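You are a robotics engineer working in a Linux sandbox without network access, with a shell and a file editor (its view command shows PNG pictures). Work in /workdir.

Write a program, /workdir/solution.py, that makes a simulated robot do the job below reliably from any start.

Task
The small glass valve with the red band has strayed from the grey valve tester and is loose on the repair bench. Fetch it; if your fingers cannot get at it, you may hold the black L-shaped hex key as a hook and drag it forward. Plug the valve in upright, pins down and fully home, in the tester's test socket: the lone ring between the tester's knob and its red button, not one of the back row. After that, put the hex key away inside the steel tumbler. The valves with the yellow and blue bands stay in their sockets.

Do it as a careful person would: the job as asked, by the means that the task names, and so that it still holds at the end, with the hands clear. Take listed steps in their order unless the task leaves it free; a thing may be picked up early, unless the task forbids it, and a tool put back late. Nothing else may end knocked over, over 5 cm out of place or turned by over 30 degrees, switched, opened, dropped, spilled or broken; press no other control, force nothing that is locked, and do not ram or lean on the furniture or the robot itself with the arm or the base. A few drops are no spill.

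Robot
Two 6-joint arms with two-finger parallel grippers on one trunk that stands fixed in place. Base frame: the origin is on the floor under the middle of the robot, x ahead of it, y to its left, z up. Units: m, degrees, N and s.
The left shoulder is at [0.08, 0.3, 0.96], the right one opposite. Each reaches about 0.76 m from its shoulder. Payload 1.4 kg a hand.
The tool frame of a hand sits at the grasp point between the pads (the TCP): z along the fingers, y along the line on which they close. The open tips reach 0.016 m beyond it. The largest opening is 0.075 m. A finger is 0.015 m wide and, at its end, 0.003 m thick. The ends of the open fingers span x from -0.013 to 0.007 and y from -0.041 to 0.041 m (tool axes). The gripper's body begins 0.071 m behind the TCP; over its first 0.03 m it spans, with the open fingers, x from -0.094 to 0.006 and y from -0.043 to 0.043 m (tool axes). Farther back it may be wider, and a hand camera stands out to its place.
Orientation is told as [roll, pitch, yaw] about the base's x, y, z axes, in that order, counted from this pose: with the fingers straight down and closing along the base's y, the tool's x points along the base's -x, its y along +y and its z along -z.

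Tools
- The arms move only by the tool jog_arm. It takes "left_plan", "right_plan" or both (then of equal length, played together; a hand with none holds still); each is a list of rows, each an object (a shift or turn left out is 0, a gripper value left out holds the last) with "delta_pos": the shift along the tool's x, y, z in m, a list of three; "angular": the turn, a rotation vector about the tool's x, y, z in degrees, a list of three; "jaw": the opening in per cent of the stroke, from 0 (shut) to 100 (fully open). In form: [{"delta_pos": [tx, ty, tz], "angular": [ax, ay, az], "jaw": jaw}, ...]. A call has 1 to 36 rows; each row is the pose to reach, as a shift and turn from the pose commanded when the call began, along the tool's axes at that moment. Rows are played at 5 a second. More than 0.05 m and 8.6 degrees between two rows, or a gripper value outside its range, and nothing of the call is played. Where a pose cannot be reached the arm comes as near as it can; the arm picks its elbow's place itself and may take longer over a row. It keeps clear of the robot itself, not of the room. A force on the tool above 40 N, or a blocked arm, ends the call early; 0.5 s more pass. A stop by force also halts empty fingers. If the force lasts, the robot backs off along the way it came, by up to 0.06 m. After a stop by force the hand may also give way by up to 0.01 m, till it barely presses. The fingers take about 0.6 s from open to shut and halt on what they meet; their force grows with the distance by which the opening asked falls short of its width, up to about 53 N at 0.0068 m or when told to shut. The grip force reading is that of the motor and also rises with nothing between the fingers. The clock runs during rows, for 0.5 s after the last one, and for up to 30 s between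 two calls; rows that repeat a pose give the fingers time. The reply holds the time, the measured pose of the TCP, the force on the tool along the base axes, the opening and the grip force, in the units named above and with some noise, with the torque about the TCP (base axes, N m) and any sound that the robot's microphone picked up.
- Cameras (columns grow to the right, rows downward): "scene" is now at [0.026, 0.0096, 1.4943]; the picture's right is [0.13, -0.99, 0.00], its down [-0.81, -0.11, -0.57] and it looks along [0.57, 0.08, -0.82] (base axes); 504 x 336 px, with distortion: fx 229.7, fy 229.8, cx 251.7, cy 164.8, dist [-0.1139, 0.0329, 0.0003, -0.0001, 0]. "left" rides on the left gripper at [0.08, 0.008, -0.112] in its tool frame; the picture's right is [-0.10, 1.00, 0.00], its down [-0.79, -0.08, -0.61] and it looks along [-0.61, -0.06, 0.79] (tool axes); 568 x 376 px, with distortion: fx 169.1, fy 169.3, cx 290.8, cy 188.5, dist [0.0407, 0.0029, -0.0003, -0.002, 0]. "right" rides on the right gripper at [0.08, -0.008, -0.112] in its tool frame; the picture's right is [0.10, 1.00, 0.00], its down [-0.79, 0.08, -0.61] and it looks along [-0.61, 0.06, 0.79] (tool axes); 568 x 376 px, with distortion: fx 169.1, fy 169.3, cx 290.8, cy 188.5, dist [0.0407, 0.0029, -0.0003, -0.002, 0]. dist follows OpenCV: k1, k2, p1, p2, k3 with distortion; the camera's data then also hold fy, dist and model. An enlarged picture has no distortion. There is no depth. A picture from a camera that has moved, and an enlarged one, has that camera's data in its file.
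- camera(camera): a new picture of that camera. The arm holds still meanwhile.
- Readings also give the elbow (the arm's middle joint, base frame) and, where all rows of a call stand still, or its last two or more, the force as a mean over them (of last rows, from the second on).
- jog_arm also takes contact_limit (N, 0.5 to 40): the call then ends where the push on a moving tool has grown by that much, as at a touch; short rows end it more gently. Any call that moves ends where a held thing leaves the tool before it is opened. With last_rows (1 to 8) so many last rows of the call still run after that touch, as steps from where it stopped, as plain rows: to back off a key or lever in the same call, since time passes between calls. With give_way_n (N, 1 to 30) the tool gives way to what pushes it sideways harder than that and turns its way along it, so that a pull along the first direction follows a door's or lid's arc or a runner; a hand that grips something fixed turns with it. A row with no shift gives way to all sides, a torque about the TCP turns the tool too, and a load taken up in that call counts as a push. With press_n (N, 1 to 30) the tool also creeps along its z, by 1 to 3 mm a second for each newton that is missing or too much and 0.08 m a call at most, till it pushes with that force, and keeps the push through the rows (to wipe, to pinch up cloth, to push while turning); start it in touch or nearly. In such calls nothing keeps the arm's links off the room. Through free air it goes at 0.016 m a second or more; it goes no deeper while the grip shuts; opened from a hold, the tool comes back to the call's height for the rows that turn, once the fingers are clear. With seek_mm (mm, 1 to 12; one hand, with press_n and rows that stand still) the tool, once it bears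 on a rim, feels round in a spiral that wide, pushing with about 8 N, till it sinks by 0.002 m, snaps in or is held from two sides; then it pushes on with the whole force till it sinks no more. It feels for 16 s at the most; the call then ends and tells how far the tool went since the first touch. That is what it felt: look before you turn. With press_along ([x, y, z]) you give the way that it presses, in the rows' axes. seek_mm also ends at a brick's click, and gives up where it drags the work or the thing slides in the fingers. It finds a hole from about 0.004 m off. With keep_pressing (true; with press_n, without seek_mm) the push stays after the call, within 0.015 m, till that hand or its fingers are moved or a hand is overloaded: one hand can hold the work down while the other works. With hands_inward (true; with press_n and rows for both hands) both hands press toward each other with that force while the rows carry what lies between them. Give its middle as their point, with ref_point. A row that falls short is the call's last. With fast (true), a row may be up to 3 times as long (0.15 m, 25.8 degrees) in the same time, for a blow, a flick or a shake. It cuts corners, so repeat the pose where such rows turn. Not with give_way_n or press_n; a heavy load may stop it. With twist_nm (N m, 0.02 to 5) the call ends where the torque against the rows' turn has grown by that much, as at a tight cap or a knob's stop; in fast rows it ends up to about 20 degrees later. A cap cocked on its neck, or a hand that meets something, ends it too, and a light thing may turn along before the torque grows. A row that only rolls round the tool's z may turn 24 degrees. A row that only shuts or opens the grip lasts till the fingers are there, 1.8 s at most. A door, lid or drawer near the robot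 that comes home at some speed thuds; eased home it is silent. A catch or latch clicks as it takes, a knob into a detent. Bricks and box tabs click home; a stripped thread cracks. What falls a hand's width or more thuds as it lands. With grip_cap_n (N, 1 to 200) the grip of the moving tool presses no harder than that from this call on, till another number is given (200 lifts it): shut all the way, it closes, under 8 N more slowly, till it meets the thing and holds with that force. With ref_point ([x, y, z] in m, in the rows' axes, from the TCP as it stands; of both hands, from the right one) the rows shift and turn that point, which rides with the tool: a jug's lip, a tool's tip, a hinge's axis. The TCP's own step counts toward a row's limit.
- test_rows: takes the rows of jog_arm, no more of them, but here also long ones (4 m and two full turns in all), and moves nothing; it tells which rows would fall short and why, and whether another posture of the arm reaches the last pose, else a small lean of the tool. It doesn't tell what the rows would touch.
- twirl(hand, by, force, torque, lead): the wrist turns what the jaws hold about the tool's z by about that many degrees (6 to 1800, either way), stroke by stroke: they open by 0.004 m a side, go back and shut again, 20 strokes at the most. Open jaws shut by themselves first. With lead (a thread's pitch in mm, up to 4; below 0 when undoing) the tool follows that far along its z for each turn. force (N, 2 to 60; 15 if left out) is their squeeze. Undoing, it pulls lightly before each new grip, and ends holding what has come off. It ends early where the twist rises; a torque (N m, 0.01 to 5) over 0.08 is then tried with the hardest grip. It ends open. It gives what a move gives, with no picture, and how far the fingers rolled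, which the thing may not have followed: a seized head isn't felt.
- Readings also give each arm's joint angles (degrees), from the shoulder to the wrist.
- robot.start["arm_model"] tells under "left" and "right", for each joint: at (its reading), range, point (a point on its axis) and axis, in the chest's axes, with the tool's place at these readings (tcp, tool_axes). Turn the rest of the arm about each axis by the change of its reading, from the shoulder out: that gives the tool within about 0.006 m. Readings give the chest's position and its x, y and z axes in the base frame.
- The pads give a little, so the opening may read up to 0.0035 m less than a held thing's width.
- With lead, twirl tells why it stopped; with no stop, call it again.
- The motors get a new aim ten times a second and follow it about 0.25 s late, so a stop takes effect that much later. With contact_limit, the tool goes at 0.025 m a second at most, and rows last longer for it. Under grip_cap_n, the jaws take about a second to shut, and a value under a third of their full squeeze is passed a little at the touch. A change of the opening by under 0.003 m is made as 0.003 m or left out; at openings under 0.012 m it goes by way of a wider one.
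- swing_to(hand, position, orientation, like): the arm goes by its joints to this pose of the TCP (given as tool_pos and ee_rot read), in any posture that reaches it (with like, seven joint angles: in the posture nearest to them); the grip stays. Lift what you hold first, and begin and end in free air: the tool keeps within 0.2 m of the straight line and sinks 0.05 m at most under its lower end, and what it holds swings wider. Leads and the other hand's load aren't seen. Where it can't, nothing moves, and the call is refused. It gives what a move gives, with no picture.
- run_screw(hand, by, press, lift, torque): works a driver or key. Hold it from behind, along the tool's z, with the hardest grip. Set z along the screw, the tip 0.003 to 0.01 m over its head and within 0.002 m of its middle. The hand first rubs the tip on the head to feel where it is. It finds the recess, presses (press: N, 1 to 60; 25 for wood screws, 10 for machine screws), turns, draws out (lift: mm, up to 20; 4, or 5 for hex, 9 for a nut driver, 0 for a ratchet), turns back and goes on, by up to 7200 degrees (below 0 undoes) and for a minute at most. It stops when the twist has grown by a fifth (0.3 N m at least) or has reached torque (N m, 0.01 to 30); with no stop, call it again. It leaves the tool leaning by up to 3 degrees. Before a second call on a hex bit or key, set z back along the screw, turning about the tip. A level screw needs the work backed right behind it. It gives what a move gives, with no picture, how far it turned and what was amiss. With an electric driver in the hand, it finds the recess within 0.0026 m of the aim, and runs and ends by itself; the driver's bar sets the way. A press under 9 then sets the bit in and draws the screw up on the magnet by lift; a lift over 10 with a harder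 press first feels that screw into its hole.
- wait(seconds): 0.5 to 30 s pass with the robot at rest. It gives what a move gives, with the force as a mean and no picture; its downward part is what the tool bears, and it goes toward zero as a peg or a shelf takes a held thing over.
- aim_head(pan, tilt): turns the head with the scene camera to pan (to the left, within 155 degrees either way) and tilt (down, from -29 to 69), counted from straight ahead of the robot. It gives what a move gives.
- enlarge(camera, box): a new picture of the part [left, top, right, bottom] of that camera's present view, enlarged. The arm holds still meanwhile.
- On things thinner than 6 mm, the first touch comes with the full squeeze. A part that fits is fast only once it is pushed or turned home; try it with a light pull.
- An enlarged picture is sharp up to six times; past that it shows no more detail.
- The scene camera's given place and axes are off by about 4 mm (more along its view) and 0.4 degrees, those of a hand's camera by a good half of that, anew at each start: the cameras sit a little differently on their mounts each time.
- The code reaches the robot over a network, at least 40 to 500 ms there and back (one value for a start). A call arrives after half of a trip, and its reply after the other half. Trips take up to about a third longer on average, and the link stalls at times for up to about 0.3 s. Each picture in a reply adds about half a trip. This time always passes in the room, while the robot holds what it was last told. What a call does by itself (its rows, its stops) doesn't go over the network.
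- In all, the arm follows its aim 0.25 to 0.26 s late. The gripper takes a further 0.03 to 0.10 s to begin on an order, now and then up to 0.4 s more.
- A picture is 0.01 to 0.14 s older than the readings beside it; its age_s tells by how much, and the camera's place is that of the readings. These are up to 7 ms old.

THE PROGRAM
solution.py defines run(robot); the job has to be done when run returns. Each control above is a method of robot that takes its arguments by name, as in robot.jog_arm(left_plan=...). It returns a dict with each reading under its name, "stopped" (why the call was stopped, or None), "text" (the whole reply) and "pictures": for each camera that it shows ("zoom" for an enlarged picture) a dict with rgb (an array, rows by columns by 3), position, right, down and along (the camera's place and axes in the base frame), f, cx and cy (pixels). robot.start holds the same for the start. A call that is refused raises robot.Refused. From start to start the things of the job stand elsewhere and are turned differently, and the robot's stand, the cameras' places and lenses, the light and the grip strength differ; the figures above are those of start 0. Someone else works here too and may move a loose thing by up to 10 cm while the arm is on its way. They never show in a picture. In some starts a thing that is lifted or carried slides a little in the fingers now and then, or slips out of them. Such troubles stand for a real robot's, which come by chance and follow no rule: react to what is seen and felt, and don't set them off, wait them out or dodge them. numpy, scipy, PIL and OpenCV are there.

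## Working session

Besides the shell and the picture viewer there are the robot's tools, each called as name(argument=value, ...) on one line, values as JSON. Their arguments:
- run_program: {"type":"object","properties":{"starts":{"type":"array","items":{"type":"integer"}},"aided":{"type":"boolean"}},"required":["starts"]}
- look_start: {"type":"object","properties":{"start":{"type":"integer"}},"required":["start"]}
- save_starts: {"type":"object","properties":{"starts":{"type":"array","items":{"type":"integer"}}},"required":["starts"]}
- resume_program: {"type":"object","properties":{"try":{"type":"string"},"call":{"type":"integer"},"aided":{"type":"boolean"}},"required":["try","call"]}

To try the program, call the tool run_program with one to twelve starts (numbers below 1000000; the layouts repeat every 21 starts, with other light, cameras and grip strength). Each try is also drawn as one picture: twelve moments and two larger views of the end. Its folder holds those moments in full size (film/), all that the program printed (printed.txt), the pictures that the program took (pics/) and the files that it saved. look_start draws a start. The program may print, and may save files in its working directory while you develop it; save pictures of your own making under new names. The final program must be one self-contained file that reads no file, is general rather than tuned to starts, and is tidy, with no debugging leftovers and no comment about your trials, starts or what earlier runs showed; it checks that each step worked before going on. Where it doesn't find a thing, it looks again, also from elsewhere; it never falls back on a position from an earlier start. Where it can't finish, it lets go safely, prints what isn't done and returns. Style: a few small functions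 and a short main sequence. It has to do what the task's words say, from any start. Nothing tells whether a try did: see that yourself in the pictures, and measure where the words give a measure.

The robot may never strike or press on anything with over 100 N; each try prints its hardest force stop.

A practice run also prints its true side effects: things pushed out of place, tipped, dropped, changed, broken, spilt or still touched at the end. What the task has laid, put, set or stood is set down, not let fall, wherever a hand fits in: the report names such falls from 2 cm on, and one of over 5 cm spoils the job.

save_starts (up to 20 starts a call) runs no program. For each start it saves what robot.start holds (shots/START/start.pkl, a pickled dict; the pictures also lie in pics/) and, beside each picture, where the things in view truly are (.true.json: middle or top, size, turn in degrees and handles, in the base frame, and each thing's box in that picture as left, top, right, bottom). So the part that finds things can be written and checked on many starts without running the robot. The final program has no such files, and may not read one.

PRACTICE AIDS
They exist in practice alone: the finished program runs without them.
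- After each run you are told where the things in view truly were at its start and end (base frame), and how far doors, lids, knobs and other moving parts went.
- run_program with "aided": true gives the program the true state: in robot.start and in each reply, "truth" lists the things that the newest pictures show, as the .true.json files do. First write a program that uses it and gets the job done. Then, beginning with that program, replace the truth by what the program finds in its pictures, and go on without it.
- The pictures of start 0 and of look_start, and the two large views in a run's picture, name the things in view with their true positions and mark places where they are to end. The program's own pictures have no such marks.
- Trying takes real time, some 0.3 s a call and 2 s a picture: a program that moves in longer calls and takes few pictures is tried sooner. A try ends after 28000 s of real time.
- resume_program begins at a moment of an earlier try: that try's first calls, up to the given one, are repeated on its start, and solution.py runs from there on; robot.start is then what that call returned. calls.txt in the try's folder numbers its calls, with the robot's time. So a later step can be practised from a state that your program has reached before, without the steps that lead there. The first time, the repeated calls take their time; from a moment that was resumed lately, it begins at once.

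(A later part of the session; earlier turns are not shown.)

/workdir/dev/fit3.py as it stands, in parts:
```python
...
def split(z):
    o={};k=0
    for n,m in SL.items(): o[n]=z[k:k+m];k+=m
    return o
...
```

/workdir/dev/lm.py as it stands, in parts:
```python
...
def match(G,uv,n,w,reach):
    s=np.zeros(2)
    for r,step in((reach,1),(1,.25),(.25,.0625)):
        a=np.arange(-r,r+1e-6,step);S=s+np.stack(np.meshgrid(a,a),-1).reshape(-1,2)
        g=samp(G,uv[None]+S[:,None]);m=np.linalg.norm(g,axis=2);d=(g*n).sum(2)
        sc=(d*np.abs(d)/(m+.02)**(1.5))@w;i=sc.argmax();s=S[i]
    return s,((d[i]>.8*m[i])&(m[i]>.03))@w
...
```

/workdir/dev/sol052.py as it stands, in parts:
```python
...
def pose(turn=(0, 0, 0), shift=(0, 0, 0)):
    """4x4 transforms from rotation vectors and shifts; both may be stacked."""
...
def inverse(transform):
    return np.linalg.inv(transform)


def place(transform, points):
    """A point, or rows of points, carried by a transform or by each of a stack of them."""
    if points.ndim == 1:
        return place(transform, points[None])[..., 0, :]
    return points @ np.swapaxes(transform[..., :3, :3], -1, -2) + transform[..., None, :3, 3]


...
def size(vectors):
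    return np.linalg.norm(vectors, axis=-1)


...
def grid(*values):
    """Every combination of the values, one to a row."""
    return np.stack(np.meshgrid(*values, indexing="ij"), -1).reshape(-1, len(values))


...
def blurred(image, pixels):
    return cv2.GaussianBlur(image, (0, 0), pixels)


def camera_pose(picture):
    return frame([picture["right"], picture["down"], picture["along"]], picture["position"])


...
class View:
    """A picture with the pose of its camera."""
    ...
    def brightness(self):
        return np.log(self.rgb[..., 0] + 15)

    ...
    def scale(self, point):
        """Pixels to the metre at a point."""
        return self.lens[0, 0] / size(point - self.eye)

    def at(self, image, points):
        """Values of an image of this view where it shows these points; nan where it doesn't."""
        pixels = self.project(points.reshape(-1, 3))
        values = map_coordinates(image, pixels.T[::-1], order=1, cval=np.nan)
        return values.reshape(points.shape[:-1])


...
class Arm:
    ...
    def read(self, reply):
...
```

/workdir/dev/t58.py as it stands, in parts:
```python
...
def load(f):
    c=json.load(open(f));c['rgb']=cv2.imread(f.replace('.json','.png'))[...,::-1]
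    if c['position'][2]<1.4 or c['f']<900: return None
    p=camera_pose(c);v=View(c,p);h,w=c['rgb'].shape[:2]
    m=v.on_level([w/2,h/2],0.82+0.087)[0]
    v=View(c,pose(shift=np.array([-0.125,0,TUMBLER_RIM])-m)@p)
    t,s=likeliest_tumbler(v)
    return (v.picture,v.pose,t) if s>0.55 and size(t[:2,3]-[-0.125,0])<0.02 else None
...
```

```bash
cd /workdir; python3 - <<'EOF'
# for each 'not in the fingers' retry: hand close-up before the grasp, scene close-up before, scene close-up after
import cv2,numpy as np,glob,os,re
rows=[]
for run in ['049_start210','049_start217','049_start220','050_start221','050_start228']:
    calls=[l.split() for l in open(f'runs/{run}/calls.txt') if l.strip() and l.split()[0].isdigit()]
    seq=''.join(c[3][0] for c in calls)
    files=sorted(glob.glob(f'runs/{run}/pics/*.png'), key=lambda f:int(os.path.basename(f).split('_')[0]))[3:]
    shot={i:f for i,f in zip([i for i,k in enumerate(seq) if k in 'ce'],files)}
    s0=seq.rindex('jjcceejc') if 'jjcceejc' in seq else 0
    s0=[m.start() for m in re.finditer('sjjccee',seq)][-1]
    m=re.search(r'jce(j{7,11})ceee',seq[s0:]); a=s0+m.start()+2
    before=max(i for i in shot if i<a-1 and seq[i]=='e')
    m2=re.match(r'c(e+)c(e+)j',seq[s0+m.end(1):]); after=s0+m.end(1)+m2.end(2)-1
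    print(run,'confirm call',a+1,'moves',len(m.group(1)),[ (calls[i][1]) for i in range(a,s0+m.end(1))])
    t=[]
    for i in (before,a,after):
        im=cv2.resize(cv2.imread(shot[i]),(270,180),interpolation=cv2.INTER_AREA); im=np.clip(255*(im/255.)**.7,0,255).astype(np.uint8)
        cv2.putText(im,run[-3:]+' '+os.path.basename(shot[i])[:3],(3,14),0,.5,(0,255,255),1); t.append(im)
    rows.append(np.vstack(t))
cv2.imwrite('dev/miss.png',np.hstack(rows))
EOF
```

```text
049_start210 confirm call 75 moves 9 ['139.2', '140.3', '141.9', '146.0', '147.6', '148.6', '150.3', '151.9', '154.5', '160.7']
049_start217 confirm call 70 moves 10 ['163.3', '164.9', '166.9', '171.4', '173.5', '174.9', '176.9', '179.3', '182.1', '189.4', '190.8']
049_start220 confirm call 92 moves 10 ['179.3', '184.6', '185.6', '187.4', '191.5', '193.2', '194.3', '196.0', '197.8', '200.5', '205.7']
050_start221 confirm call 119 moves 9 ['249.5', '250.7', '252.6', '256.7', '258.6', '259.7', '261.4', '263.9', '266.6', '273.6']
050_start228 confirm call 74 moves 9 ['130.6', '131.7', '133.3', '137.2', '138.8', '139.8', '141.4', '143.5', '146.1', '151.0']
```

View /workdir/dev/miss.png

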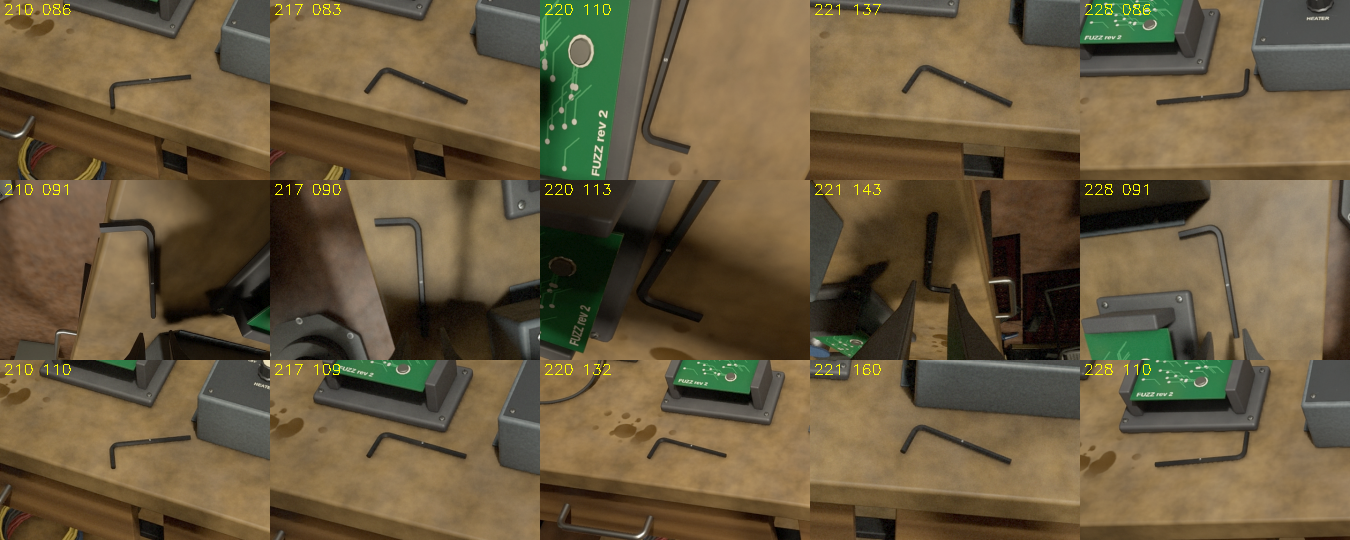

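```bash
cd /workdir; cmp solution.py dev/sol052.py && awk 'length>100' solution.py | wc -l
```

```text
0
```

run_program(starts=[231,232,234,235,236,237,238,239,240,241])

```text
start 231: the program ran to its end; ended at 277 s after 141 calls; force stops 0; side effects: none; picture: runs/052_start231/film.png
truly, at the start (base frame, m): banded valve middle [0.7, 0.32, 0.853], turned 0.0 degrees; valve tester test socket middle [0.626, 0.06, 0.892], turned -90.0 degrees; hex key middle [0.509, 0.281, 0.822], turned 118.0 degrees; steel tumbler middle [0.524, -0.029, 0.864], turned 42.0 degrees; pickup winder crank middle [0.548, -0.37, 0.895], turned to 0.0 degrees (shut 0.0, open 360.0); turns counter reset button middle [0.608, -0.34, 0.944], slid to -0.0 (shut 0.0, open 0.003); heater voltage knob middle [0.626, 0.155, 0.899], turned to 0.0 degrees (shut 0.0, open 120.0); valve tester power switch middle [0.626, -0.14, 0.896], turned to -7.0 degrees (shut -7.0, open 7.0); shorts test button middle [0.621, -0.085, 0.894], slid to -0.0 (shut 0.0, open 0.003); pickup bobbin middle [0.716, -0.34, 0.895], turned to 0.0 degrees (shut 0.0, open 360.0); crimping lever middle [0.599, -0.55, 1.007], turned to -50.0 degrees (shut -50.0, open 3.0); emission test button middle [0.621, -0.03, 0.894], slid to -0.0 (shut 0.0, open 0.003); small parts drawer middle [0.636, 0.5, 0.716], slid to 0.0 (shut 0.0, open 0.3); banded valve middle [0.741, 0.13, 0.918], turned -90.0 degrees; solder reel middle [0.766, 0.42, 0.834], turned 0.0 degrees; waxing sponge middle [0.536, -0.67, 0.836]
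truly, at the end (base frame, m): banded valve middle [0.626, 0.06, 0.918], turned -24.0 degrees; valve tester test socket middle [0.626, 0.06, 0.892], turned -90.0 degrees; hex key middle [0.531, -0.024, 0.872], turned -168.0 degrees; steel tumbler middle [0.524, -0.029, 0.864], turned 42.0 degrees; crimping lever middle [0.599, -0.55, 1.007], turned to -50.0 degrees (shut -50.0, open 3.0); pickup winder crank middle [0.548, -0.37, 0.895], turned to 0.0 degrees (shut 0.0, open 360.0); turns counter reset button middle [0.608, -0.34, 0.944], slid to -0.0 (shut 0.0, open 0.003); waxing sponge middle [0.536, -0.67, 0.836]
truly, parts that move: pickup winder crank turns from 0 (shut) to 360 (open) degrees: 0 at the start, 0 to 0 on the way, 0 at the end; turns counter reset button slides from 0 (shut) to 3 (open) mm: -0 at the start, -0 to -0 on the way, -0 at the end; heater voltage knob turns from 0 (shut) to 120 (open) degrees: 0 at the start, 0 to 0 on the way, 0 at the end; valve tester power switch turns from -7 (shut) to 7 (open) degrees: -7 at the start, -7 to -7 on the way, -7 at the end; shorts test button slides from 0 (shut) to 3 (open) mm: -0 at the start, -0 to -0 on the way, -0 at the end; pickup bobbin turns from 0 (shut) to 360 (open) degrees: 0 at the start, 0 to 0 on the way, 0 at the end; crimping lever turns from -50 (shut) to 3 (open) degrees: -50 at the start, -50 to -50 on the way, -50 at the end; emission test button slides from 0 (shut) to 3 (open) mm: -0 at the start, -0 to -0 on the way, -0 at the end

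start 232: the program ran to its end; ended at 241 s after 125 calls; force stops 0; side effects: none; picture: runs/052_start232/film.png
truly, at the start (base frame, m): banded valve middle [0.7, 0.32, 0.853], turned 0.0 degrees; valve tester test socket middle [0.626, 0.06, 0.892], turned -90.0 degrees; hex key middle [0.53, 0.216, 0.822], turned 105.0 degrees; steel tumbler middle [0.527, -0.068, 0.864], turned -15.0 degrees; heater voltage knob middle [0.626, 0.155, 0.899], turned to 0.0 degrees (shut 0.0, open 120.0); valve tester power switch middle [0.626, -0.14, 0.896], turned to -7.0 degrees (shut -7.0, open 7.0); shorts test button middle [0.621, -0.085, 0.894], slid to -0.0 (shut 0.0, open 0.003); crimping lever middle [0.599, -0.55, 1.007], turned to -50.0 degrees (shut -50.0, open 3.0); emission test button middle [0.621, -0.03, 0.894], slid to -0.0 (shut 0.0, open 0.003); small parts drawer middle [0.636, 0.5, 0.716], slid to 0.0 (shut 0.0, open 0.3); banded valve middle [0.741, 0.13, 0.918], turned -90.0 degrees; waxing sponge middle [0.536, -0.67, 0.836]; banded valve middle [0.741, 0.08, 0.918], turned -90.0 degrees; soldering iron middle [0.781, 0.53, 0.863], turned -90.0 degrees; string drawer middle [0.636, 0.0, 0.716], slid to 0.0 (shut 0.0, open 0.3); soldering iron stand middle [0.756, 0.53, 0.846], turned -90.0 degrees
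truly, at the end (base frame, m): banded valve middle [0.626, 0.06, 0.918], turned -30.0 degrees; valve tester test socket middle [0.626, 0.06, 0.892], turned -90.0 degrees; hex key middle [0.532, -0.061, 0.872], turned -152.0 degrees; steel tumbler middle [0.527, -0.068, 0.864], turned -15.0 degrees; crimping lever middle [0.599, -0.55, 1.007], turned to -50.0 degrees (shut -50.0, open 3.0); waxing sponge middle [0.536, -0.67, 0.836]; pickup winder crank middle [0.548, -0.37, 0.895], turned to 0.0 degrees (shut 0.0, open 360.0)
truly, parts that move: heater voltage knob turns from 0 (shut) to 120 (open) degrees: 0 at the start, 0 to 0 on the way, 0 at the end; valve tester power switch turns from -7 (shut) to 7 (open) degrees: -7 at the start, -7 to -7 on the way, -7 at the end; shorts test button slides from 0 (shut) to 3 (open) mm: -0 at the start, -0 to -0 on the way, -0 at the end; crimping lever turns from -50 (shut) to 3 (open) degrees: -50 at the start, -50 to -50 on the way, -50 at the end; emission test button slides from 0 (shut) to 3 (open) mm: -0 at the start, -0 to -0 on the way, -0 at the end; small parts drawer slides from 0 (shut) to 300 (open) mm: 0 at the start, 0 to 0 on the way, 0 at the end; string drawer slides from 0 (shut) to 300 (open) mm: 0 at the start, 0 to 0 on the way, 0 at the end; pickup winder crank turns from 0 (shut) to 360 (open) degrees: 0 at the start, 0 to 0 on the way, 0 at the end

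start 234: the program ran to its end; ended at 276 s after 146 calls; force stops 0; side effects: none; picture: runs/052_start234/film.png
truly, at the start (base frame, m): banded valve middle [0.7, 0.27, 0.853], turned 0.0 degrees; valve tester test socket middle [0.626, 0.01, 0.892], turned -90.0 degrees; hex key middle [0.549, 0.212, 0.822], turned -151.0 degrees; steel tumbler middle [0.524, -0.13, 0.864], turned -87.0 degrees; pickup winder crank middle [0.548, -0.42, 0.895], turned to 0.0 degrees (shut 0.0, open 360.0); turns counter reset button middle [0.608, -0.39, 0.944], slid to -0.0 (shut 0.0, open 0.003); shorts test button middle [0.621, -0.135, 0.894], slid to -0.0 (shut 0.0, open 0.003); heater voltage knob middle [0.626, 0.105, 0.899], turned to 0.0 degrees (shut 0.0, open 120.0); emission test button middle [0.621, -0.08, 0.894], slid to -0.0 (shut 0.0, open 0.003); small parts drawer middle [0.636, 0.45, 0.716], slid to 0.0 (shut 0.0, open 0.3); solder reel middle [0.766, 0.37, 0.834], turned 0.0 degrees; crimping lever middle [0.599, -0.6, 1.007], turned to -50.0 degrees (shut -50.0, open 3.0); string drawer middle [0.636, -0.05, 0.716], slid to 0.0 (shut 0.0, open 0.3); soldering iron middle [0.781, 0.48, 0.863], turned -90.0 degrees; soldering iron stand middle [0.756, 0.48, 0.846], turned -90.0 degrees; banded valve middle [0.741, 0.08, 0.918], turned -90.0 degrees
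truly, at the end (base frame, m): banded valve middle [0.626, 0.01, 0.918], turned -30.0 degrees; valve tester test socket middle [0.626, 0.01, 0.892], turned -90.0 degrees; hex key middle [0.53, -0.139, 0.869], turned 123.0 degrees; steel tumbler middle [0.524, -0.13, 0.864], turned -87.0 degrees; crimping lever middle [0.599, -0.6, 1.007], turned to -50.0 degrees (shut -50.0, open 3.0)
truly, parts that move: pickup winder crank turns from 0 (shut) to 360 (open) degrees: 0 at the start, 0 to 0 on the way, 0 at the end; turns counter reset button slides from 0 (shut) to 3 (open) mm: -0 at the start, -0 to -0 on the way, -0 at the end; shorts test button slides from 0 (shut) to 3 (open) mm: -0 at the start, -0 to -0 on the way, -0 at the end; heater voltage knob turns from 0 (shut) to 120 (open) degrees: 0 at the start, 0 to 0 on the way, 0 at the end; emission test button slides from 0 (shut) to 3 (open) mm: -0 at the start, -0 to -0 on the way, -0 at the end; small parts drawer slides from 0 (shut) to 300 (open) mm: 0 at the start, 0 to 0 on the way, 0 at the end; crimping lever turns from -50 (shut) to 3 (open) degrees: -50 at the start, -50 to -50 on the way, -50 at the end; string drawer slides from 0 (shut) to 300 (open) mm: 0 at the start, 0 to 0 on the way, 0 at the end
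A try went wrong: the key is not in the fingers.

start 235: the program ran to its end; ended at 231 s after 123 calls; force stops 0; side effects: none; picture: runs/052_start235/film.png
truly, at the start (base frame, m): banded valve middle [0.269, 0.792, 0.853], turned 45.0 degrees; hex key middle [0.141, 0.653, 0.822], turned 123.0 degrees; steel tumbler middle [0.553, 0.294, 0.864], turned 57.0 degrees; shorts test button middle [0.499, 0.45, 0.894], slid to -0.0 (shut 0.0, open 0.003); emission test button middle [0.46, 0.489, 0.894], slid to -0.0 (shut 0.0, open 0.003); pickup winder crank middle [0.649, 0.196, 0.895], turned to 0.0 degrees (shut 0.0, open 360.0); string drawer middle [0.45, 0.521, 0.716], slid to 0.0 (shut 0.0, open 0.3); emission meter needle middle [0.531, 0.563, 0.894], turned to -0.0 degrees (shut 0.0, open 80.0)
truly, at the end (base frame, m): banded valve middle [0.4, 0.556, 0.918], turned 11.0 degrees; hex key middle [0.562, 0.293, 0.869], turned 163.0 degrees; steel tumbler middle [0.553, 0.294, 0.864], turned 57.0 degrees
truly, parts that move: shorts test button slides from 0 (shut) to 3 (open) mm: -0 at the start, -0 to -0 on the way, -0 at the end; emission test button slides from 0 (shut) to 3 (open) mm: -0 at the start, -0 to -0 on the way, -0 at the end; pickup winder crank turns from 0 (shut) to 360 (open) degrees: 0 at the start, 0 to 0 on the way, 0 at the end; string drawer slides from 0 (shut) to 300 (open) mm: 0 at the start, 0 to 0 on the way, 0 at the end; emission meter needle turns from 0 (shut) to 80 (open) degrees: -0 at the start, -0 to -0 on the way, -0 at the end; crimping lever turns from -50 (shut) to 3 (open) degrees: -50 at the start, -50 to -50 on the way, -50 at the end; dummy load switch turns from -7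 (shut) to 7 (open) degrees: -7 at the start, -7 to -7 on the way, -7 at the end; heater voltage knob turns from 0 (shut) to 120 (open) degrees: 0 at the start, 0 to 0 on the way, 0 at the end

start 236: the program ran to its end; ended at 1454 s after 700 calls; force stops 0; side effects: none; picture: runs/052_start236/film.png
truly, at the start (base frame, m): banded valve middle [0.7, 0.32, 0.853], turned 0.0 degrees; valve tester test socket middle [0.626, 0.06, 0.892], turned -90.0 degrees; hex key middle [0.536, 0.267, 0.822], turned -42.0 degrees; steel tumbler middle [0.509, -0.014, 0.864], turned 176.0 degrees; pickup winder crank middle [0.548, -0.37, 0.895], turned to 0.0 degrees (shut 0.0, open 360.0); turns counter reset button middle [0.608, -0.34, 0.944], slid to -0.0 (shut 0.0, open 0.003); heater voltage knob middle [0.626, 0.155, 0.899], turned to 0.0 degrees (shut 0.0, open 120.0); valve tester power switch middle [0.626, -0.14, 0.896], turned to -7.0 degrees (shut -7.0, open 7.0); shorts test button middle [0.621, -0.085, 0.894], slid to -0.0 (shut 0.0, open 0.003); crimping lever middle [0.599, -0.55, 1.007], turned to -50.0 degrees (shut -50.0, open 3.0); emission test button middle [0.621, -0.03, 0.894], slid to -0.0 (shut 0.0, open 0.003); small parts drawer middle [0.636, 0.5, 0.716], slid to 0.0 (shut 0.0, open 0.3); banded valve middle [0.741, 0.13, 0.918], turned -90.0 degrees; waxing sponge middle [0.536, -0.67, 0.836]; banded valve middle [0.741, 0.08, 0.918], turned -90.0 degrees; string drawer middle [0.636, 0.0, 0.716], slid to 0.0 (shut 0.0, open 0.3)
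truly, at the end (base frame, m): banded valve middle [0.626, 0.06, 0.918], turned -24.0 degrees; hex key middle [0.511, -0.023, 0.871], turned 102.0 degrees; steel tumbler middle [0.509, -0.014, 0.864], turned 176.0 degrees; crimping lever middle [0.599, -0.55, 1.007], turned to -50.0 degrees (shut -50.0, open 3.0); pickup winder crank middle [0.548, -0.37, 0.895], turned to 0.0 degrees (shut 0.0, open 360.0); turns counter reset button middle [0.608, -0.34, 0.944], slid to -0.0 (shut 0.0, open 0.003); waxing sponge middle [0.536, -0.67, 0.836]
truly, parts that move: pickup winder crank turns from 0 (shut) to 360 (open) degrees: 0 at the start, 0 to 0 on the way, 0 at the end; turns counter reset button slides from 0 (shut) to 3 (open) mm: -0 at the start, -0 to -0 on the way, -0 at the end; heater voltage knob turns from 0 (shut) to 120 (open) degrees: 0 at the start, 0 to 0 on the way, 0 at the end; valve tester power switch turns from -7 (shut) to 7 (open) degrees: -7 at the start, -7 to -7 on the way, -7 at the end; shorts test button slides from 0 (shut) to 3 (open) mm: -0 at the start, -0 to -0 on the way, -0 at the end; crimping lever turns from -50 (shut) to 3 (open) degrees: -50 at the start, -50 to -50 on the way, -50 at the end; emission test button slides from 0 (shut) to 3 (open) mm: -0 at the start, -0 to -0 on the way, -0 at the end; small parts drawer slides from 0 (shut) to 300 (open) mm: 0 at the start, 0 to 0 on the way, 0 at the end
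A try went wrong: the key is not in the fingers.
A try went wrong: the left arm stopped: stopped in row 3 (left hand): the held thing left the tool; the commanded pose is now the measured one.
A try went wrong: the left arm stopped: stopped in row 6 (left hand): the held thing left the tool; the commanded pose is now the measured one.
A try went wrong: the key is not seen in the tumbler.
A try went wrong: the right hand's camera does not find the tester.
A try went wrong: the right hand's camera does not find the tester.
A try went wrong: the right hand's camera does not find the tester.
A try went wrong: the right hand's camera does not find the tester.
A try went wrong: the right hand's camera does not find the tester.
A try went wrong: the right hand's camera does not find the tester.
A try went wrong: the right hand's camera does not find the tester.
A try went wrong: the right hand's camera does not find the tester.
Not done: putting the key away, as every try went wrong.

start 237: the program ran to its end; ended at 222 s after 133 calls; force stops 0; side effects: none; picture: runs/052_start237/film.png
truly, at the start (base frame, m): banded valve middle [0.304, 0.757, 0.853], turned 45.0 degrees; hex key middle [0.176, 0.658, 0.822], turned -25.0 degrees; steel tumbler middle [0.45, 0.346, 0.864], turned -103.0 degrees; small parts drawer middle [0.132, 0.839, 0.716], slid to 0.0 (shut 0.0, open 0.3); heater voltage knob middle [0.368, 0.588, 0.899], turned to 0.0 degrees (shut 0.0, open 120.0); solder reel middle [0.28, 0.874, 0.834], turned 45.0 degrees; soldering iron middle [0.213, 0.962, 0.863], turned -45.0 degrees; soldering iron stand middle [0.195, 0.945, 0.846], turned -45.0 degrees; iron cord middle [0.032, 0.982, 0.826]; banded valve middle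 [0.467, 0.651, 0.918], turned -45.0 degrees; extractor power switch middle [0.441, 0.858, 0.861], turned to -7.0 degrees (shut -7.0, open 7.0); banded valve middle [0.503, 0.616, 0.918], turned -45.0 degrees; emission test button middle [0.496, 0.453, 0.894], slid to -0.0 (shut 0.0, open 0.003)
truly, at the end (base frame, m): banded valve middle [0.436, 0.52, 0.918], turned 7.0 degrees; valve tester test socket middle [0.436, 0.52, 0.892], turned -45.0 degrees; hex key middle [0.455, 0.354, 0.871], turned -147.0 degrees; steel tumbler middle [0.45, 0.346, 0.864], turned -103.0 degrees
truly, parts that move: small parts drawer slides from 0 (shut) to 300 (open) mm: 0 at the start, 0 to 0 on the way, 0 at the end; heater voltage knob turns from 0 (shut) to 120 (open) degrees: 0 at the start, 0 to 0 on the way, 0 at the end; extractor power switch turns from -7 (shut) to 7 (open) degrees: -7 at the start, -7 to -7 on the way, -7 at the end; emission test button slides from 0 (shut) to 3 (open) mm: -0 at the start, -0 to -0 on the way, -0 at the end; extractor fan turns from 0 (shut) to 360 (open) degrees: -0 at the start, -0 to -0 on the way, -0 at the end; shorts test button slides from 0 (shut) to 3 (open) mm: -0 at the start, -0 to -0 on the way, -0 at the end; valve tester power switch turns from -7 (shut) to 7 (open) degrees: -7 at the start, -7 to -7 on the way, -7 at the end; supply voltage knob turns from 0 (shut) to 210 (open) degrees: 0 at the start, 0 to 0 on the way, 0 at the end

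start 238: the program ran to its end; ended at 214 s after 109 calls; force stops 0; side effects: none; picture: runs/052_start238/film.png
truly, at the start (base frame, m): banded valve middle [0.7, 0.32, 0.853], turned 0.0 degrees; valve tester test socket middle [0.626, 0.06, 0.892], turned -90.0 degrees; hex key middle [0.5, 0.259, 0.822], turned 80.0 degrees; steel tumbler middle [0.511, -0.115, 0.864], turned -75.0 degrees; heater voltage knob middle [0.626, 0.155, 0.899], turned to 0.0 degrees (shut 0.0, open 120.0); valve tester power switch middle [0.626, -0.14, 0.896], turned to -7.0 degrees (shut -7.0, open 7.0); shorts test button middle [0.621, -0.085, 0.894], slid to -0.0 (shut 0.0, open 0.003); pickup bobbin middle [0.716, -0.34, 0.895], turned to 0.0 degrees (shut 0.0, open 360.0); crimping lever middle [0.599, -0.55, 1.007], turned to -50.0 degrees (shut -50.0, open 3.0); emission test button middle [0.621, -0.03, 0.894], slid to -0.0 (shut 0.0, open 0.003); small parts drawer middle [0.636, 0.5, 0.716], slid to 0.0 (shut 0.0, open 0.3); banded valve middle [0.741, 0.13, 0.918], turned -90.0 degrees; waxing sponge middle [0.536, -0.67, 0.836]; banded valve middle [0.741, 0.08, 0.918], turned -90.0 degrees; string drawer middle [0.636, 0.0, 0.716], slid to 0.0 (shut 0.0, open 0.3); soldering iron middle [0.781, 0.53, 0.863], turned -90.0 degrees
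truly, at the end (base frame, m): banded valve middle [0.626, 0.06, 0.918], turned -24.0 degrees; valve tester test socket middle [0.626, 0.06, 0.892], turned -90.0 degrees; hex key middle [0.521, -0.121, 0.87], turned 137.0 degrees; steel tumbler middle [0.511, -0.115, 0.864], turned -75.0 degrees; crimping lever middle [0.599, -0.55, 1.007], turned to -50.0 degrees (shut -50.0, open 3.0); waxing sponge middle [0.536, -0.67, 0.836]
truly, parts that move: heater voltage knob turns from 0 (shut) to 120 (open) degrees: 0 at the start, 0 to 0 on the way, 0 at the end; valve tester power switch turns from -7 (shut) to 7 (open) degrees: -7 at the start, -7 to -7 on the way, -7 at the end; shorts test button slides from 0 (shut) to 3 (open) mm: -0 at the start, -0 to -0 on the way, -0 at the end; pickup bobbin turns from 0 (shut) to 360 (open) degrees: 0 at the start, 0 to 0 on the way, 0 at the end; crimping lever turns from -50 (shut) to 3 (open) degrees: -50 at the start, -50 to -50 on the way, -50 at the end; emission test button slides from 0 (shut) to 3 (open) mm: -0 at the start, -0 to -0 on the way, -0 at the end; small parts drawer slides from 0 (shut) to 300 (open) mm: 0 at the start, 0 to 0 on the way, 0 at the end; string drawer slides from 0 (shut) to 300 (open) mm: 0 at the start, 0 to 0 on the way, 0 at the end

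start 239: the program ran to its end; ended at 286 s after 138 calls; force stops 0; side effects: none; picture: runs/052_start239/film.png
truly, at the start (base frame, m): banded valve middle [0.7, 0.37, 0.853], turned 0.0 degrees; valve tester test socket middle [0.626, 0.11, 0.892], turned -90.0 degrees; hex key middle [0.525, 0.423, 0.822], turned -16.0 degrees; steel tumbler middle [0.534, -0.186, 0.864], turned -45.0 degrees; pickup winder crank middle [0.548, -0.32, 0.895], turned to 0.0 degrees (shut 0.0, open 360.0); heater voltage knob middle [0.626, 0.205, 0.899], turned to 0.0 degrees (shut 0.0, open 120.0); crimping lever middle [0.599, -0.5, 1.007], turned to -50.0 degrees (shut -50.0, open 3.0); valve tester power switch middle [0.626, -0.09, 0.896], turned to -7.0 degrees (shut -7.0, open 7.0); pickup bobbin middle [0.716, -0.29, 0.895], turned to 0.0 degrees (shut 0.0, open 360.0); shorts test button middle [0.621, -0.035, 0.894], slid to -0.0 (shut 0.0, open 0.003); waxing sponge middle [0.536, -0.62, 0.836]; emission test button middle [0.621, 0.02, 0.894], slid to -0.0 (shut 0.0, open 0.003); banded valve middle [0.741, 0.18, 0.918], turned -90.0 degrees; banded valve middle [0.741, 0.13, 0.918], turned -90.0 degrees; small parts drawer middle [0.636, 0.55, 0.716], slid to 0.0 (shut 0.0, open 0.3); string drawer middle [0.636, 0.05, 0.716], slid to 0.0 (shut 0.0, open 0.3)
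truly, at the end (base frame, m): banded valve middle [0.626, 0.11, 0.918], turned -26.0 degrees; valve tester test socket middle [0.626, 0.11, 0.892], turned -90.0 degrees; hex key middle [0.542, -0.191, 0.869], turned 138.0 degrees; steel tumbler middle [0.534, -0.186, 0.864], turned -45.0 degrees; crimping lever middle [0.599, -0.5, 1.007], turned to -50.0 degrees (shut -50.0, open 3.0); waxing sponge middle [0.536, -0.62, 0.836]; pickup winder crank middle [0.548, -0.32, 0.895], turned to 0.0 degrees (shut 0.0, open 360.0)
truly, parts that move: pickup winder crank turns from 0 (shut) to 360 (open) degrees: 0 at the start, 0 to 0 on the way, 0 at the end; heater voltage knob turns from 0 (shut) to 120 (open) degrees: 0 at the start, 0 to 0 on the way, 0 at the end; crimping lever turns from -50 (shut) to 3 (open) degrees: -50 at the start, -50 to -50 on the way, -50 at the end; valve tester power switch turns from -7 (shut) to 7 (open) degrees: -7 at the start, -7 to -7 on the way, -7 at the end; pickup bobbin turns from 0 (shut) to 360 (open) degrees: 0 at the start, 0 to 0 on the way, 0 at the end; shorts test button slides from 0 (shut) to 3 (open) mm: -0 at the start, -0 to -0 on the way, -0 at the end; emission test button slides from 0 (shut) to 3 (open) mm: -0 at the start, -0 to -0 on the way, -0 at the end; small parts drawer slides from 0 (shut) to 300 (open) mm: 0 at the start, 0 to 0 on the way, 0 at the end

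start 240: the program ran to its end; ended at 286 s after 139 calls; force stops 0; side effects: none; picture: runs/052_start240/film.png
truly, at the start (base frame, m): banded valve middle [0.7, 0.32, 0.853], turned 0.0 degrees; valve tester test socket middle [0.626, 0.06, 0.892], turned -90.0 degrees; hex key middle [0.544, 0.193, 0.822], turned -111.0 degrees; steel tumbler middle [0.531, -0.059, 0.864], turned -133.0 degrees; turns counter reset button middle [0.608, -0.34, 0.944], slid to -0.0 (shut 0.0, open 0.003); heater voltage knob middle [0.626, 0.155, 0.899], turned to 0.0 degrees (shut 0.0, open 120.0); valve tester power switch middle [0.626, -0.14, 0.896], turned to -7.0 degrees (shut -7.0, open 7.0); shorts test button middle [0.621, -0.085, 0.894], slid to -0.0 (shut 0.0, open 0.003); crimping lever middle [0.599, -0.55, 1.007], turned to -50.0 degrees (shut -50.0, open 3.0); emission test button middle [0.621, -0.03, 0.894], slid to -0.0 (shut 0.0, open 0.003); small parts drawer middle [0.636, 0.5, 0.716], slid to 0.0 (shut 0.0, open 0.3); banded valve middle [0.741, 0.13, 0.918], turned -90.0 degrees; solder reel middle [0.766, 0.42, 0.834], turned 0.0 degrees; waxing sponge middle [0.536, -0.67, 0.836]; banded valve middle [0.741, 0.08, 0.918], turned -90.0 degrees; soldering iron middle [0.781, 0.53, 0.863], turned -90.0 degrees
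truly, at the end (base frame, m): banded valve middle [0.626, 0.06, 0.918], turned -24.0 degrees; valve tester test socket middle [0.626, 0.06, 0.892], turned -90.0 degrees; hex key middle [0.537, -0.054, 0.872], turned -158.0 degrees; steel tumbler middle [0.531, -0.059, 0.864], turned -133.0 degrees; crimping lever middle [0.599, -0.55, 1.007], turned to -50.0 degrees (shut -50.0, open 3.0); waxing sponge middle [0.536, -0.67, 0.836]; pickup winder crank middle [0.548, -0.37, 0.895], turned to 0.0 degrees (shut 0.0, open 360.0)
truly, parts that move: turns counter reset button slides from 0 (shut) to 3 (open) mm: -0 at the start, -0 to -0 on the way, -0 at the end; heater voltage knob turns from 0 (shut) to 120 (open) degrees: 0 at the start, 0 to 0 on the way, 0 at the end; valve tester power switch turns from -7 (shut) to 7 (open) degrees: -7 at the start, -7 to -7 on the way, -7 at the end; shorts test button slides from 0 (shut) to 3 (open) mm: -0 at the start, -0 to -0 on the way, -0 at the end; crimping lever turns from -50 (shut) to 3 (open) degrees: -50 at the start, -50 to -50 on the way, -50 at the end; emission test button slides from 0 (shut) to 3 (open) mm: -0 at the start, -0 to -0 on the way, -0 at the end; small parts drawer slides from 0 (shut) to 300 (open) mm: 0 at the start, 0 to 0 on the way, 0 at the end; string drawer slides from 0 (shut) to 300 (open) mm: 0 at the start, 0 to 0 on the way, 0 at the end

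start 241: the program ran to its end; ended at 269 s after 143 calls; force stops 0; side effects: none; picture: runs/052_start241/film.png
truly, at the start (base frame, m): banded valve middle [0.7, 0.27, 0.853], turned 0.0 degrees; valve tester test socket middle [0.626, 0.01, 0.892], turned -90.0 degrees; hex key middle [0.567, 0.299, 0.822], turned 84.0 degrees; steel tumbler middle [0.515, -0.291, 0.864], turned 75.0 degrees; pickup winder crank middle [0.548, -0.42, 0.895], turned to 0.0 degrees (shut 0.0, open 360.0); turns counter reset button middle [0.608, -0.39, 0.944], slid to -0.0 (shut 0.0, open 0.003); valve tester power switch middle [0.626, -0.19, 0.896], turned to -7.0 degrees (shut -7.0, open 7.0); shorts test button middle [0.621, -0.135, 0.894], slid to -0.0 (shut 0.0, open 0.003); heater voltage knob middle [0.626, 0.105, 0.899], turned to 0.0 degrees (shut 0.0, open 120.0); emission test button middle [0.621, -0.08, 0.894], slid to -0.0 (shut 0.0, open 0.003); small parts drawer middle [0.636, 0.45, 0.716], slid to 0.0 (shut 0.0, open 0.3); crimping lever middle [0.599, -0.6, 1.007], turned to -50.0 degrees (shut -50.0, open 3.0); solder reel middle [0.766, 0.37, 0.834], turned 0.0 degrees; string drawer middle [0.636, -0.05, 0.716], slid to 0.0 (shut 0.0, open 0.3); soldering iron middle [0.781, 0.48, 0.863], turned -90.0 degrees; soldering iron stand middle [0.756, 0.48, 0.846], turned -90.0 degrees
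truly, at the end (base frame, m): banded valve middle [0.626, 0.01, 0.918], turned -23.0 degrees; valve tester test socket middle [0.626, 0.01, 0.892], turned -90.0 degrees; hex key middle [0.523, -0.298, 0.869], turned 129.0 degrees; steel tumbler middle [0.515, -0.291, 0.864], turned 75.0 degrees; crimping lever middle [0.599, -0.6, 1.007], turned to -50.0 degrees (shut -50.0, open 3.0); pickup winder crank middle [0.548, -0.42, 0.895], turned to 0.0 degrees (shut 0.0, open 360.0); waxing sponge middle [0.536, -0.72, 0.836]
truly, parts that move: pickup winder crank turns from 0 (shut) to 360 (open) degrees: 0 at the start, 0 to 0 on the way, 0 at the end; turns counter reset button slides from 0 (shut) to 3 (open) mm: -0 at the start, -0 to -0 on the way, -0 at the end; valve tester power switch turns from -7 (shut) to 7 (open) degrees: -7 at the start, -7 to -7 on the way, -7 at the end; shorts test button slides from 0 (shut) to 3 (open) mm: -0 at the start, -0 to -0 on the way, -0 at the end; heater voltage knob turns from 0 (shut) to 120 (open) degrees: 0 at the start, 0 to 0 on the way, 0 at the end; emission test button slides from 0 (shut) to 3 (open) mm: -0 at the start, -0 to -0 on the way, -0 at the end; small parts drawer slides from 0 (shut) to 300 (open) mm: 0 at the start, 0 to 0 on the way, 0 at the end; crimping lever turns from -50 (shut) to 3 (open) degrees: -50 at the start, -50 to -50 on the way, -50 at the end
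```

```bash
cd /workdir; python3 - <<'EOF'
import cv2,numpy as np,glob,os,re
run='052_start236'
calls=[l.split() for l in open(f'runs/{run}/calls.txt') if l.strip() and l.split()[0].isdigit()]
seq=''.join(c[3][0] for c in calls);print(seq[:330])
files=sorted(glob.glob(f'runs/{run}/pics/*.png'), key=lambda f:int(os.path.basename(f).split('_')[0]))[3:]
shot={i:f for i,f in zip([i for i,k in enumerate(seq) if k in 'ce'],files)}
m=re.search('cejcejcejjj.*?jjjc(e+)',seq);i=m.end(1)-1;print(i,shot[i])
right=[f for f in files if 'right' in f][:14];print([os.path.basename(f)[:3] for f in right])
g=lambda im:np.clip(255*(im/255.)**.7,0,255).astype(np.uint8)
im=cv2.imread(shot[i]);h,w=im.shape[:2];s=int(h*.3)
big=g(cv2.resize(im[h//2-s:h//2+s,w//2-s:w//2+s],(400,400),interpolation=cv2.INTER_CUBIC))
t=[g(cv2.resize(cv2.imread(f),(200,133),interpolation=cv2.INTER_AREA)) for f in right];t+=[t[0]*0]*(15-len(t))
sm=np.vstack([np.hstack(t[k:k+5]) for k in (0,5,10)]+[np.zeros((1,1000,3),np.uint8)])
cv2.imwrite('dev/m236.png',np.hstack([big,sm]))
EOF
```

```text
jjjjceceeeceejcjcjcjcjcjcjcjcjjcejjjjjjjjjjcceejjcceejjjjjjsjjcceejjceeeceejjcejceejjjjjjjjjjceeeceejjcejjjjjjjjsjjjceeeceejjcejjjjjjjsjjjceeeceejjcejjjjjjjjcejcejcejjjceejcejjjjceeeceeeceeeejcejcjcjcjcejcjcjcjcjcjcjcjjcjcjcjcjcjcjcjcjcjcjcjcjcjcjceeeceeeejcejcjcejcjcjcjcjcjcjcjcjcjjcjcjcjcjcjcjcjcjcjcjcjcjcjcjceeeceeeejcejcjcjc
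181 runs/052_start236/pics/211_zoom.png
['252', '254', '257', '259', '261', '263', '265', '268', '270', '272', '274', '276', '278', '280']
```

View /workdir/dev/m236.png

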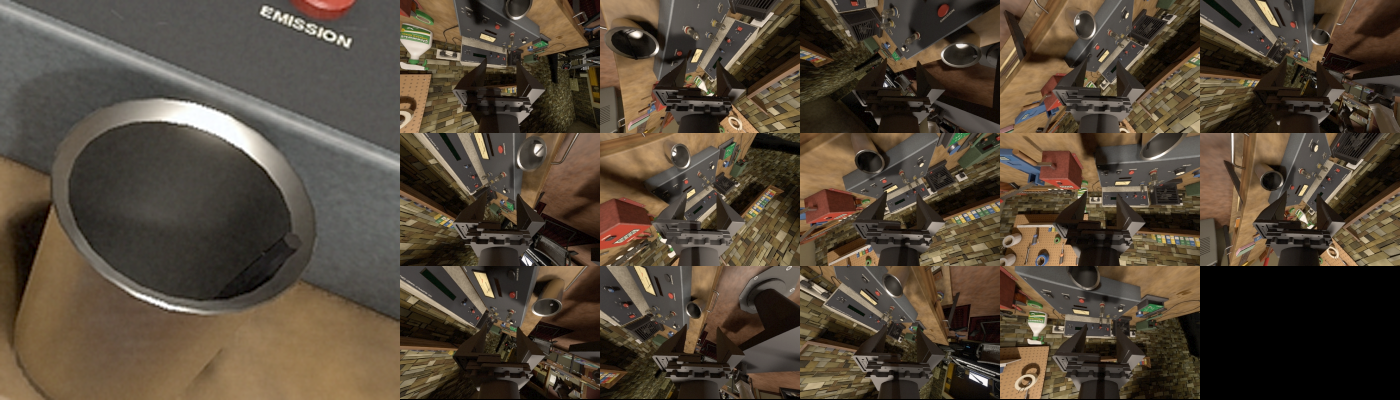

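```bash
cd /workdir; cat > dev/t62.py <<'EOF'
# all scene close-ups centred on the tumbler, per run
exec(open('/workdir/dev/t58.py').read().split('def one')[0])
def one(d):
    fs=sorted(glob.glob(d+'/pics/*_zoom.json'),key=lambda f:int(os.path.basename(f).split('_')[0]))
    cut={'050_start221':225,'052_start236':211}.get(os.path.basename(d),9999)
    fs=[f for f in fs if int(os.path.basename(f).split('_')[0])<=cut]
    def full(f):
        c=json.load(open(f));return c['position'][2]>1.4 and 900<c['f']
    got=[(os.path.basename(f)[:3],load(f)) for f in fs if full(f)]
    return os.path.basename(d),[g for g in got if g[1]]
ds=sorted(d for g in('04[189]','05[02]') for d in glob.glob(f'/workdir/runs/{g}_*'))
with Pool(8) as p: out=p.map(one,ds)
pickle.dump(out,open('/workdir/dev/mouths2.pkl','wb'))
EOF
OMP_NUM_THREADS=1 timeout 560 python3 dev/t62.py; cat > dev/t63.py <<'EOF'
import glob,pickle
from scipy.ndimage import minimum_filter
exec(''.join(open(f).read() for f in sorted(glob.glob('/workdir/src/[a-z]_*.py'))))
out=pickle.load(open('/workdir/dev/mouths2.pkl','rb'))
steps=np.arange(-0.04,0.0401,0.001);cells=grid(steps,steps,[-0.003]).reshape(81,81,3)
def mouth(p,P,t):
    v=View(p,P);return v.at(blurred(v.brightness(),0.0008*v.scale(t[:3,3])),place(t,cells))
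def score(a,b,R=0.034,k=5):
    d=(minimum_filter(mouth(*a),k)-mouth(*b))[size(cells)<R];return d.max()-np.median((mouth(*a)-mouth(*b))[size(cells)<R])
def where(r):
    v=View(r[0],camera_pose(r[0]));return (v.pose@inverse(r[1])@r[2])[:3,3]
for k in(3,5):
  N=[];P=[]
  for n,g in out:
    a=g[0][1];mv=lambda r:round(1000*size(where(r)-where(a)))
    N.append((round(float(score(a,g[1][1],k=k)),2),mv(g[1][1]),n[-3:]));P.append((round(float(score(a,g[-1][1],k=k)),2),mv(g[-1][1]),n[-3:]))
  print(k,len(N),'empty',sorted(N)[-5:]);print('  key',sorted(P)[:5],'moved',[p for p in P if p[1]>3])
EOF
timeout 300 python3 dev/t63.py
```

```text
3 46 empty [(0.09, 0, '130'), (0.09, 0, '149'), (0.09, 0, '229'), (0.1, 0, '205'), (0.1, 0, '221')]
  key [(0.41, 0, '236'), (0.65, 0, '221'), (1.04, 0, '116'), (1.08, 0, '130'), (1.15, 1, '184')] moved []
5 46 empty [(0.07, 0, '149'), (0.07, 0, '205'), (0.07, 1, '219'), (0.08, 0, '229'), (0.09, 0, '221')]
  key [(0.39, 0, '236'), (0.62, 0, '221'), (0.89, 0, '116'), (0.9, 1, '184'), (0.95, 0, '130')] moved []
```

save_starts(starts=[236])

```text
shots/236: start.pkl, pics/000_scene.true.json, pics/000_right.true.json, pics/000_left.true.json
```

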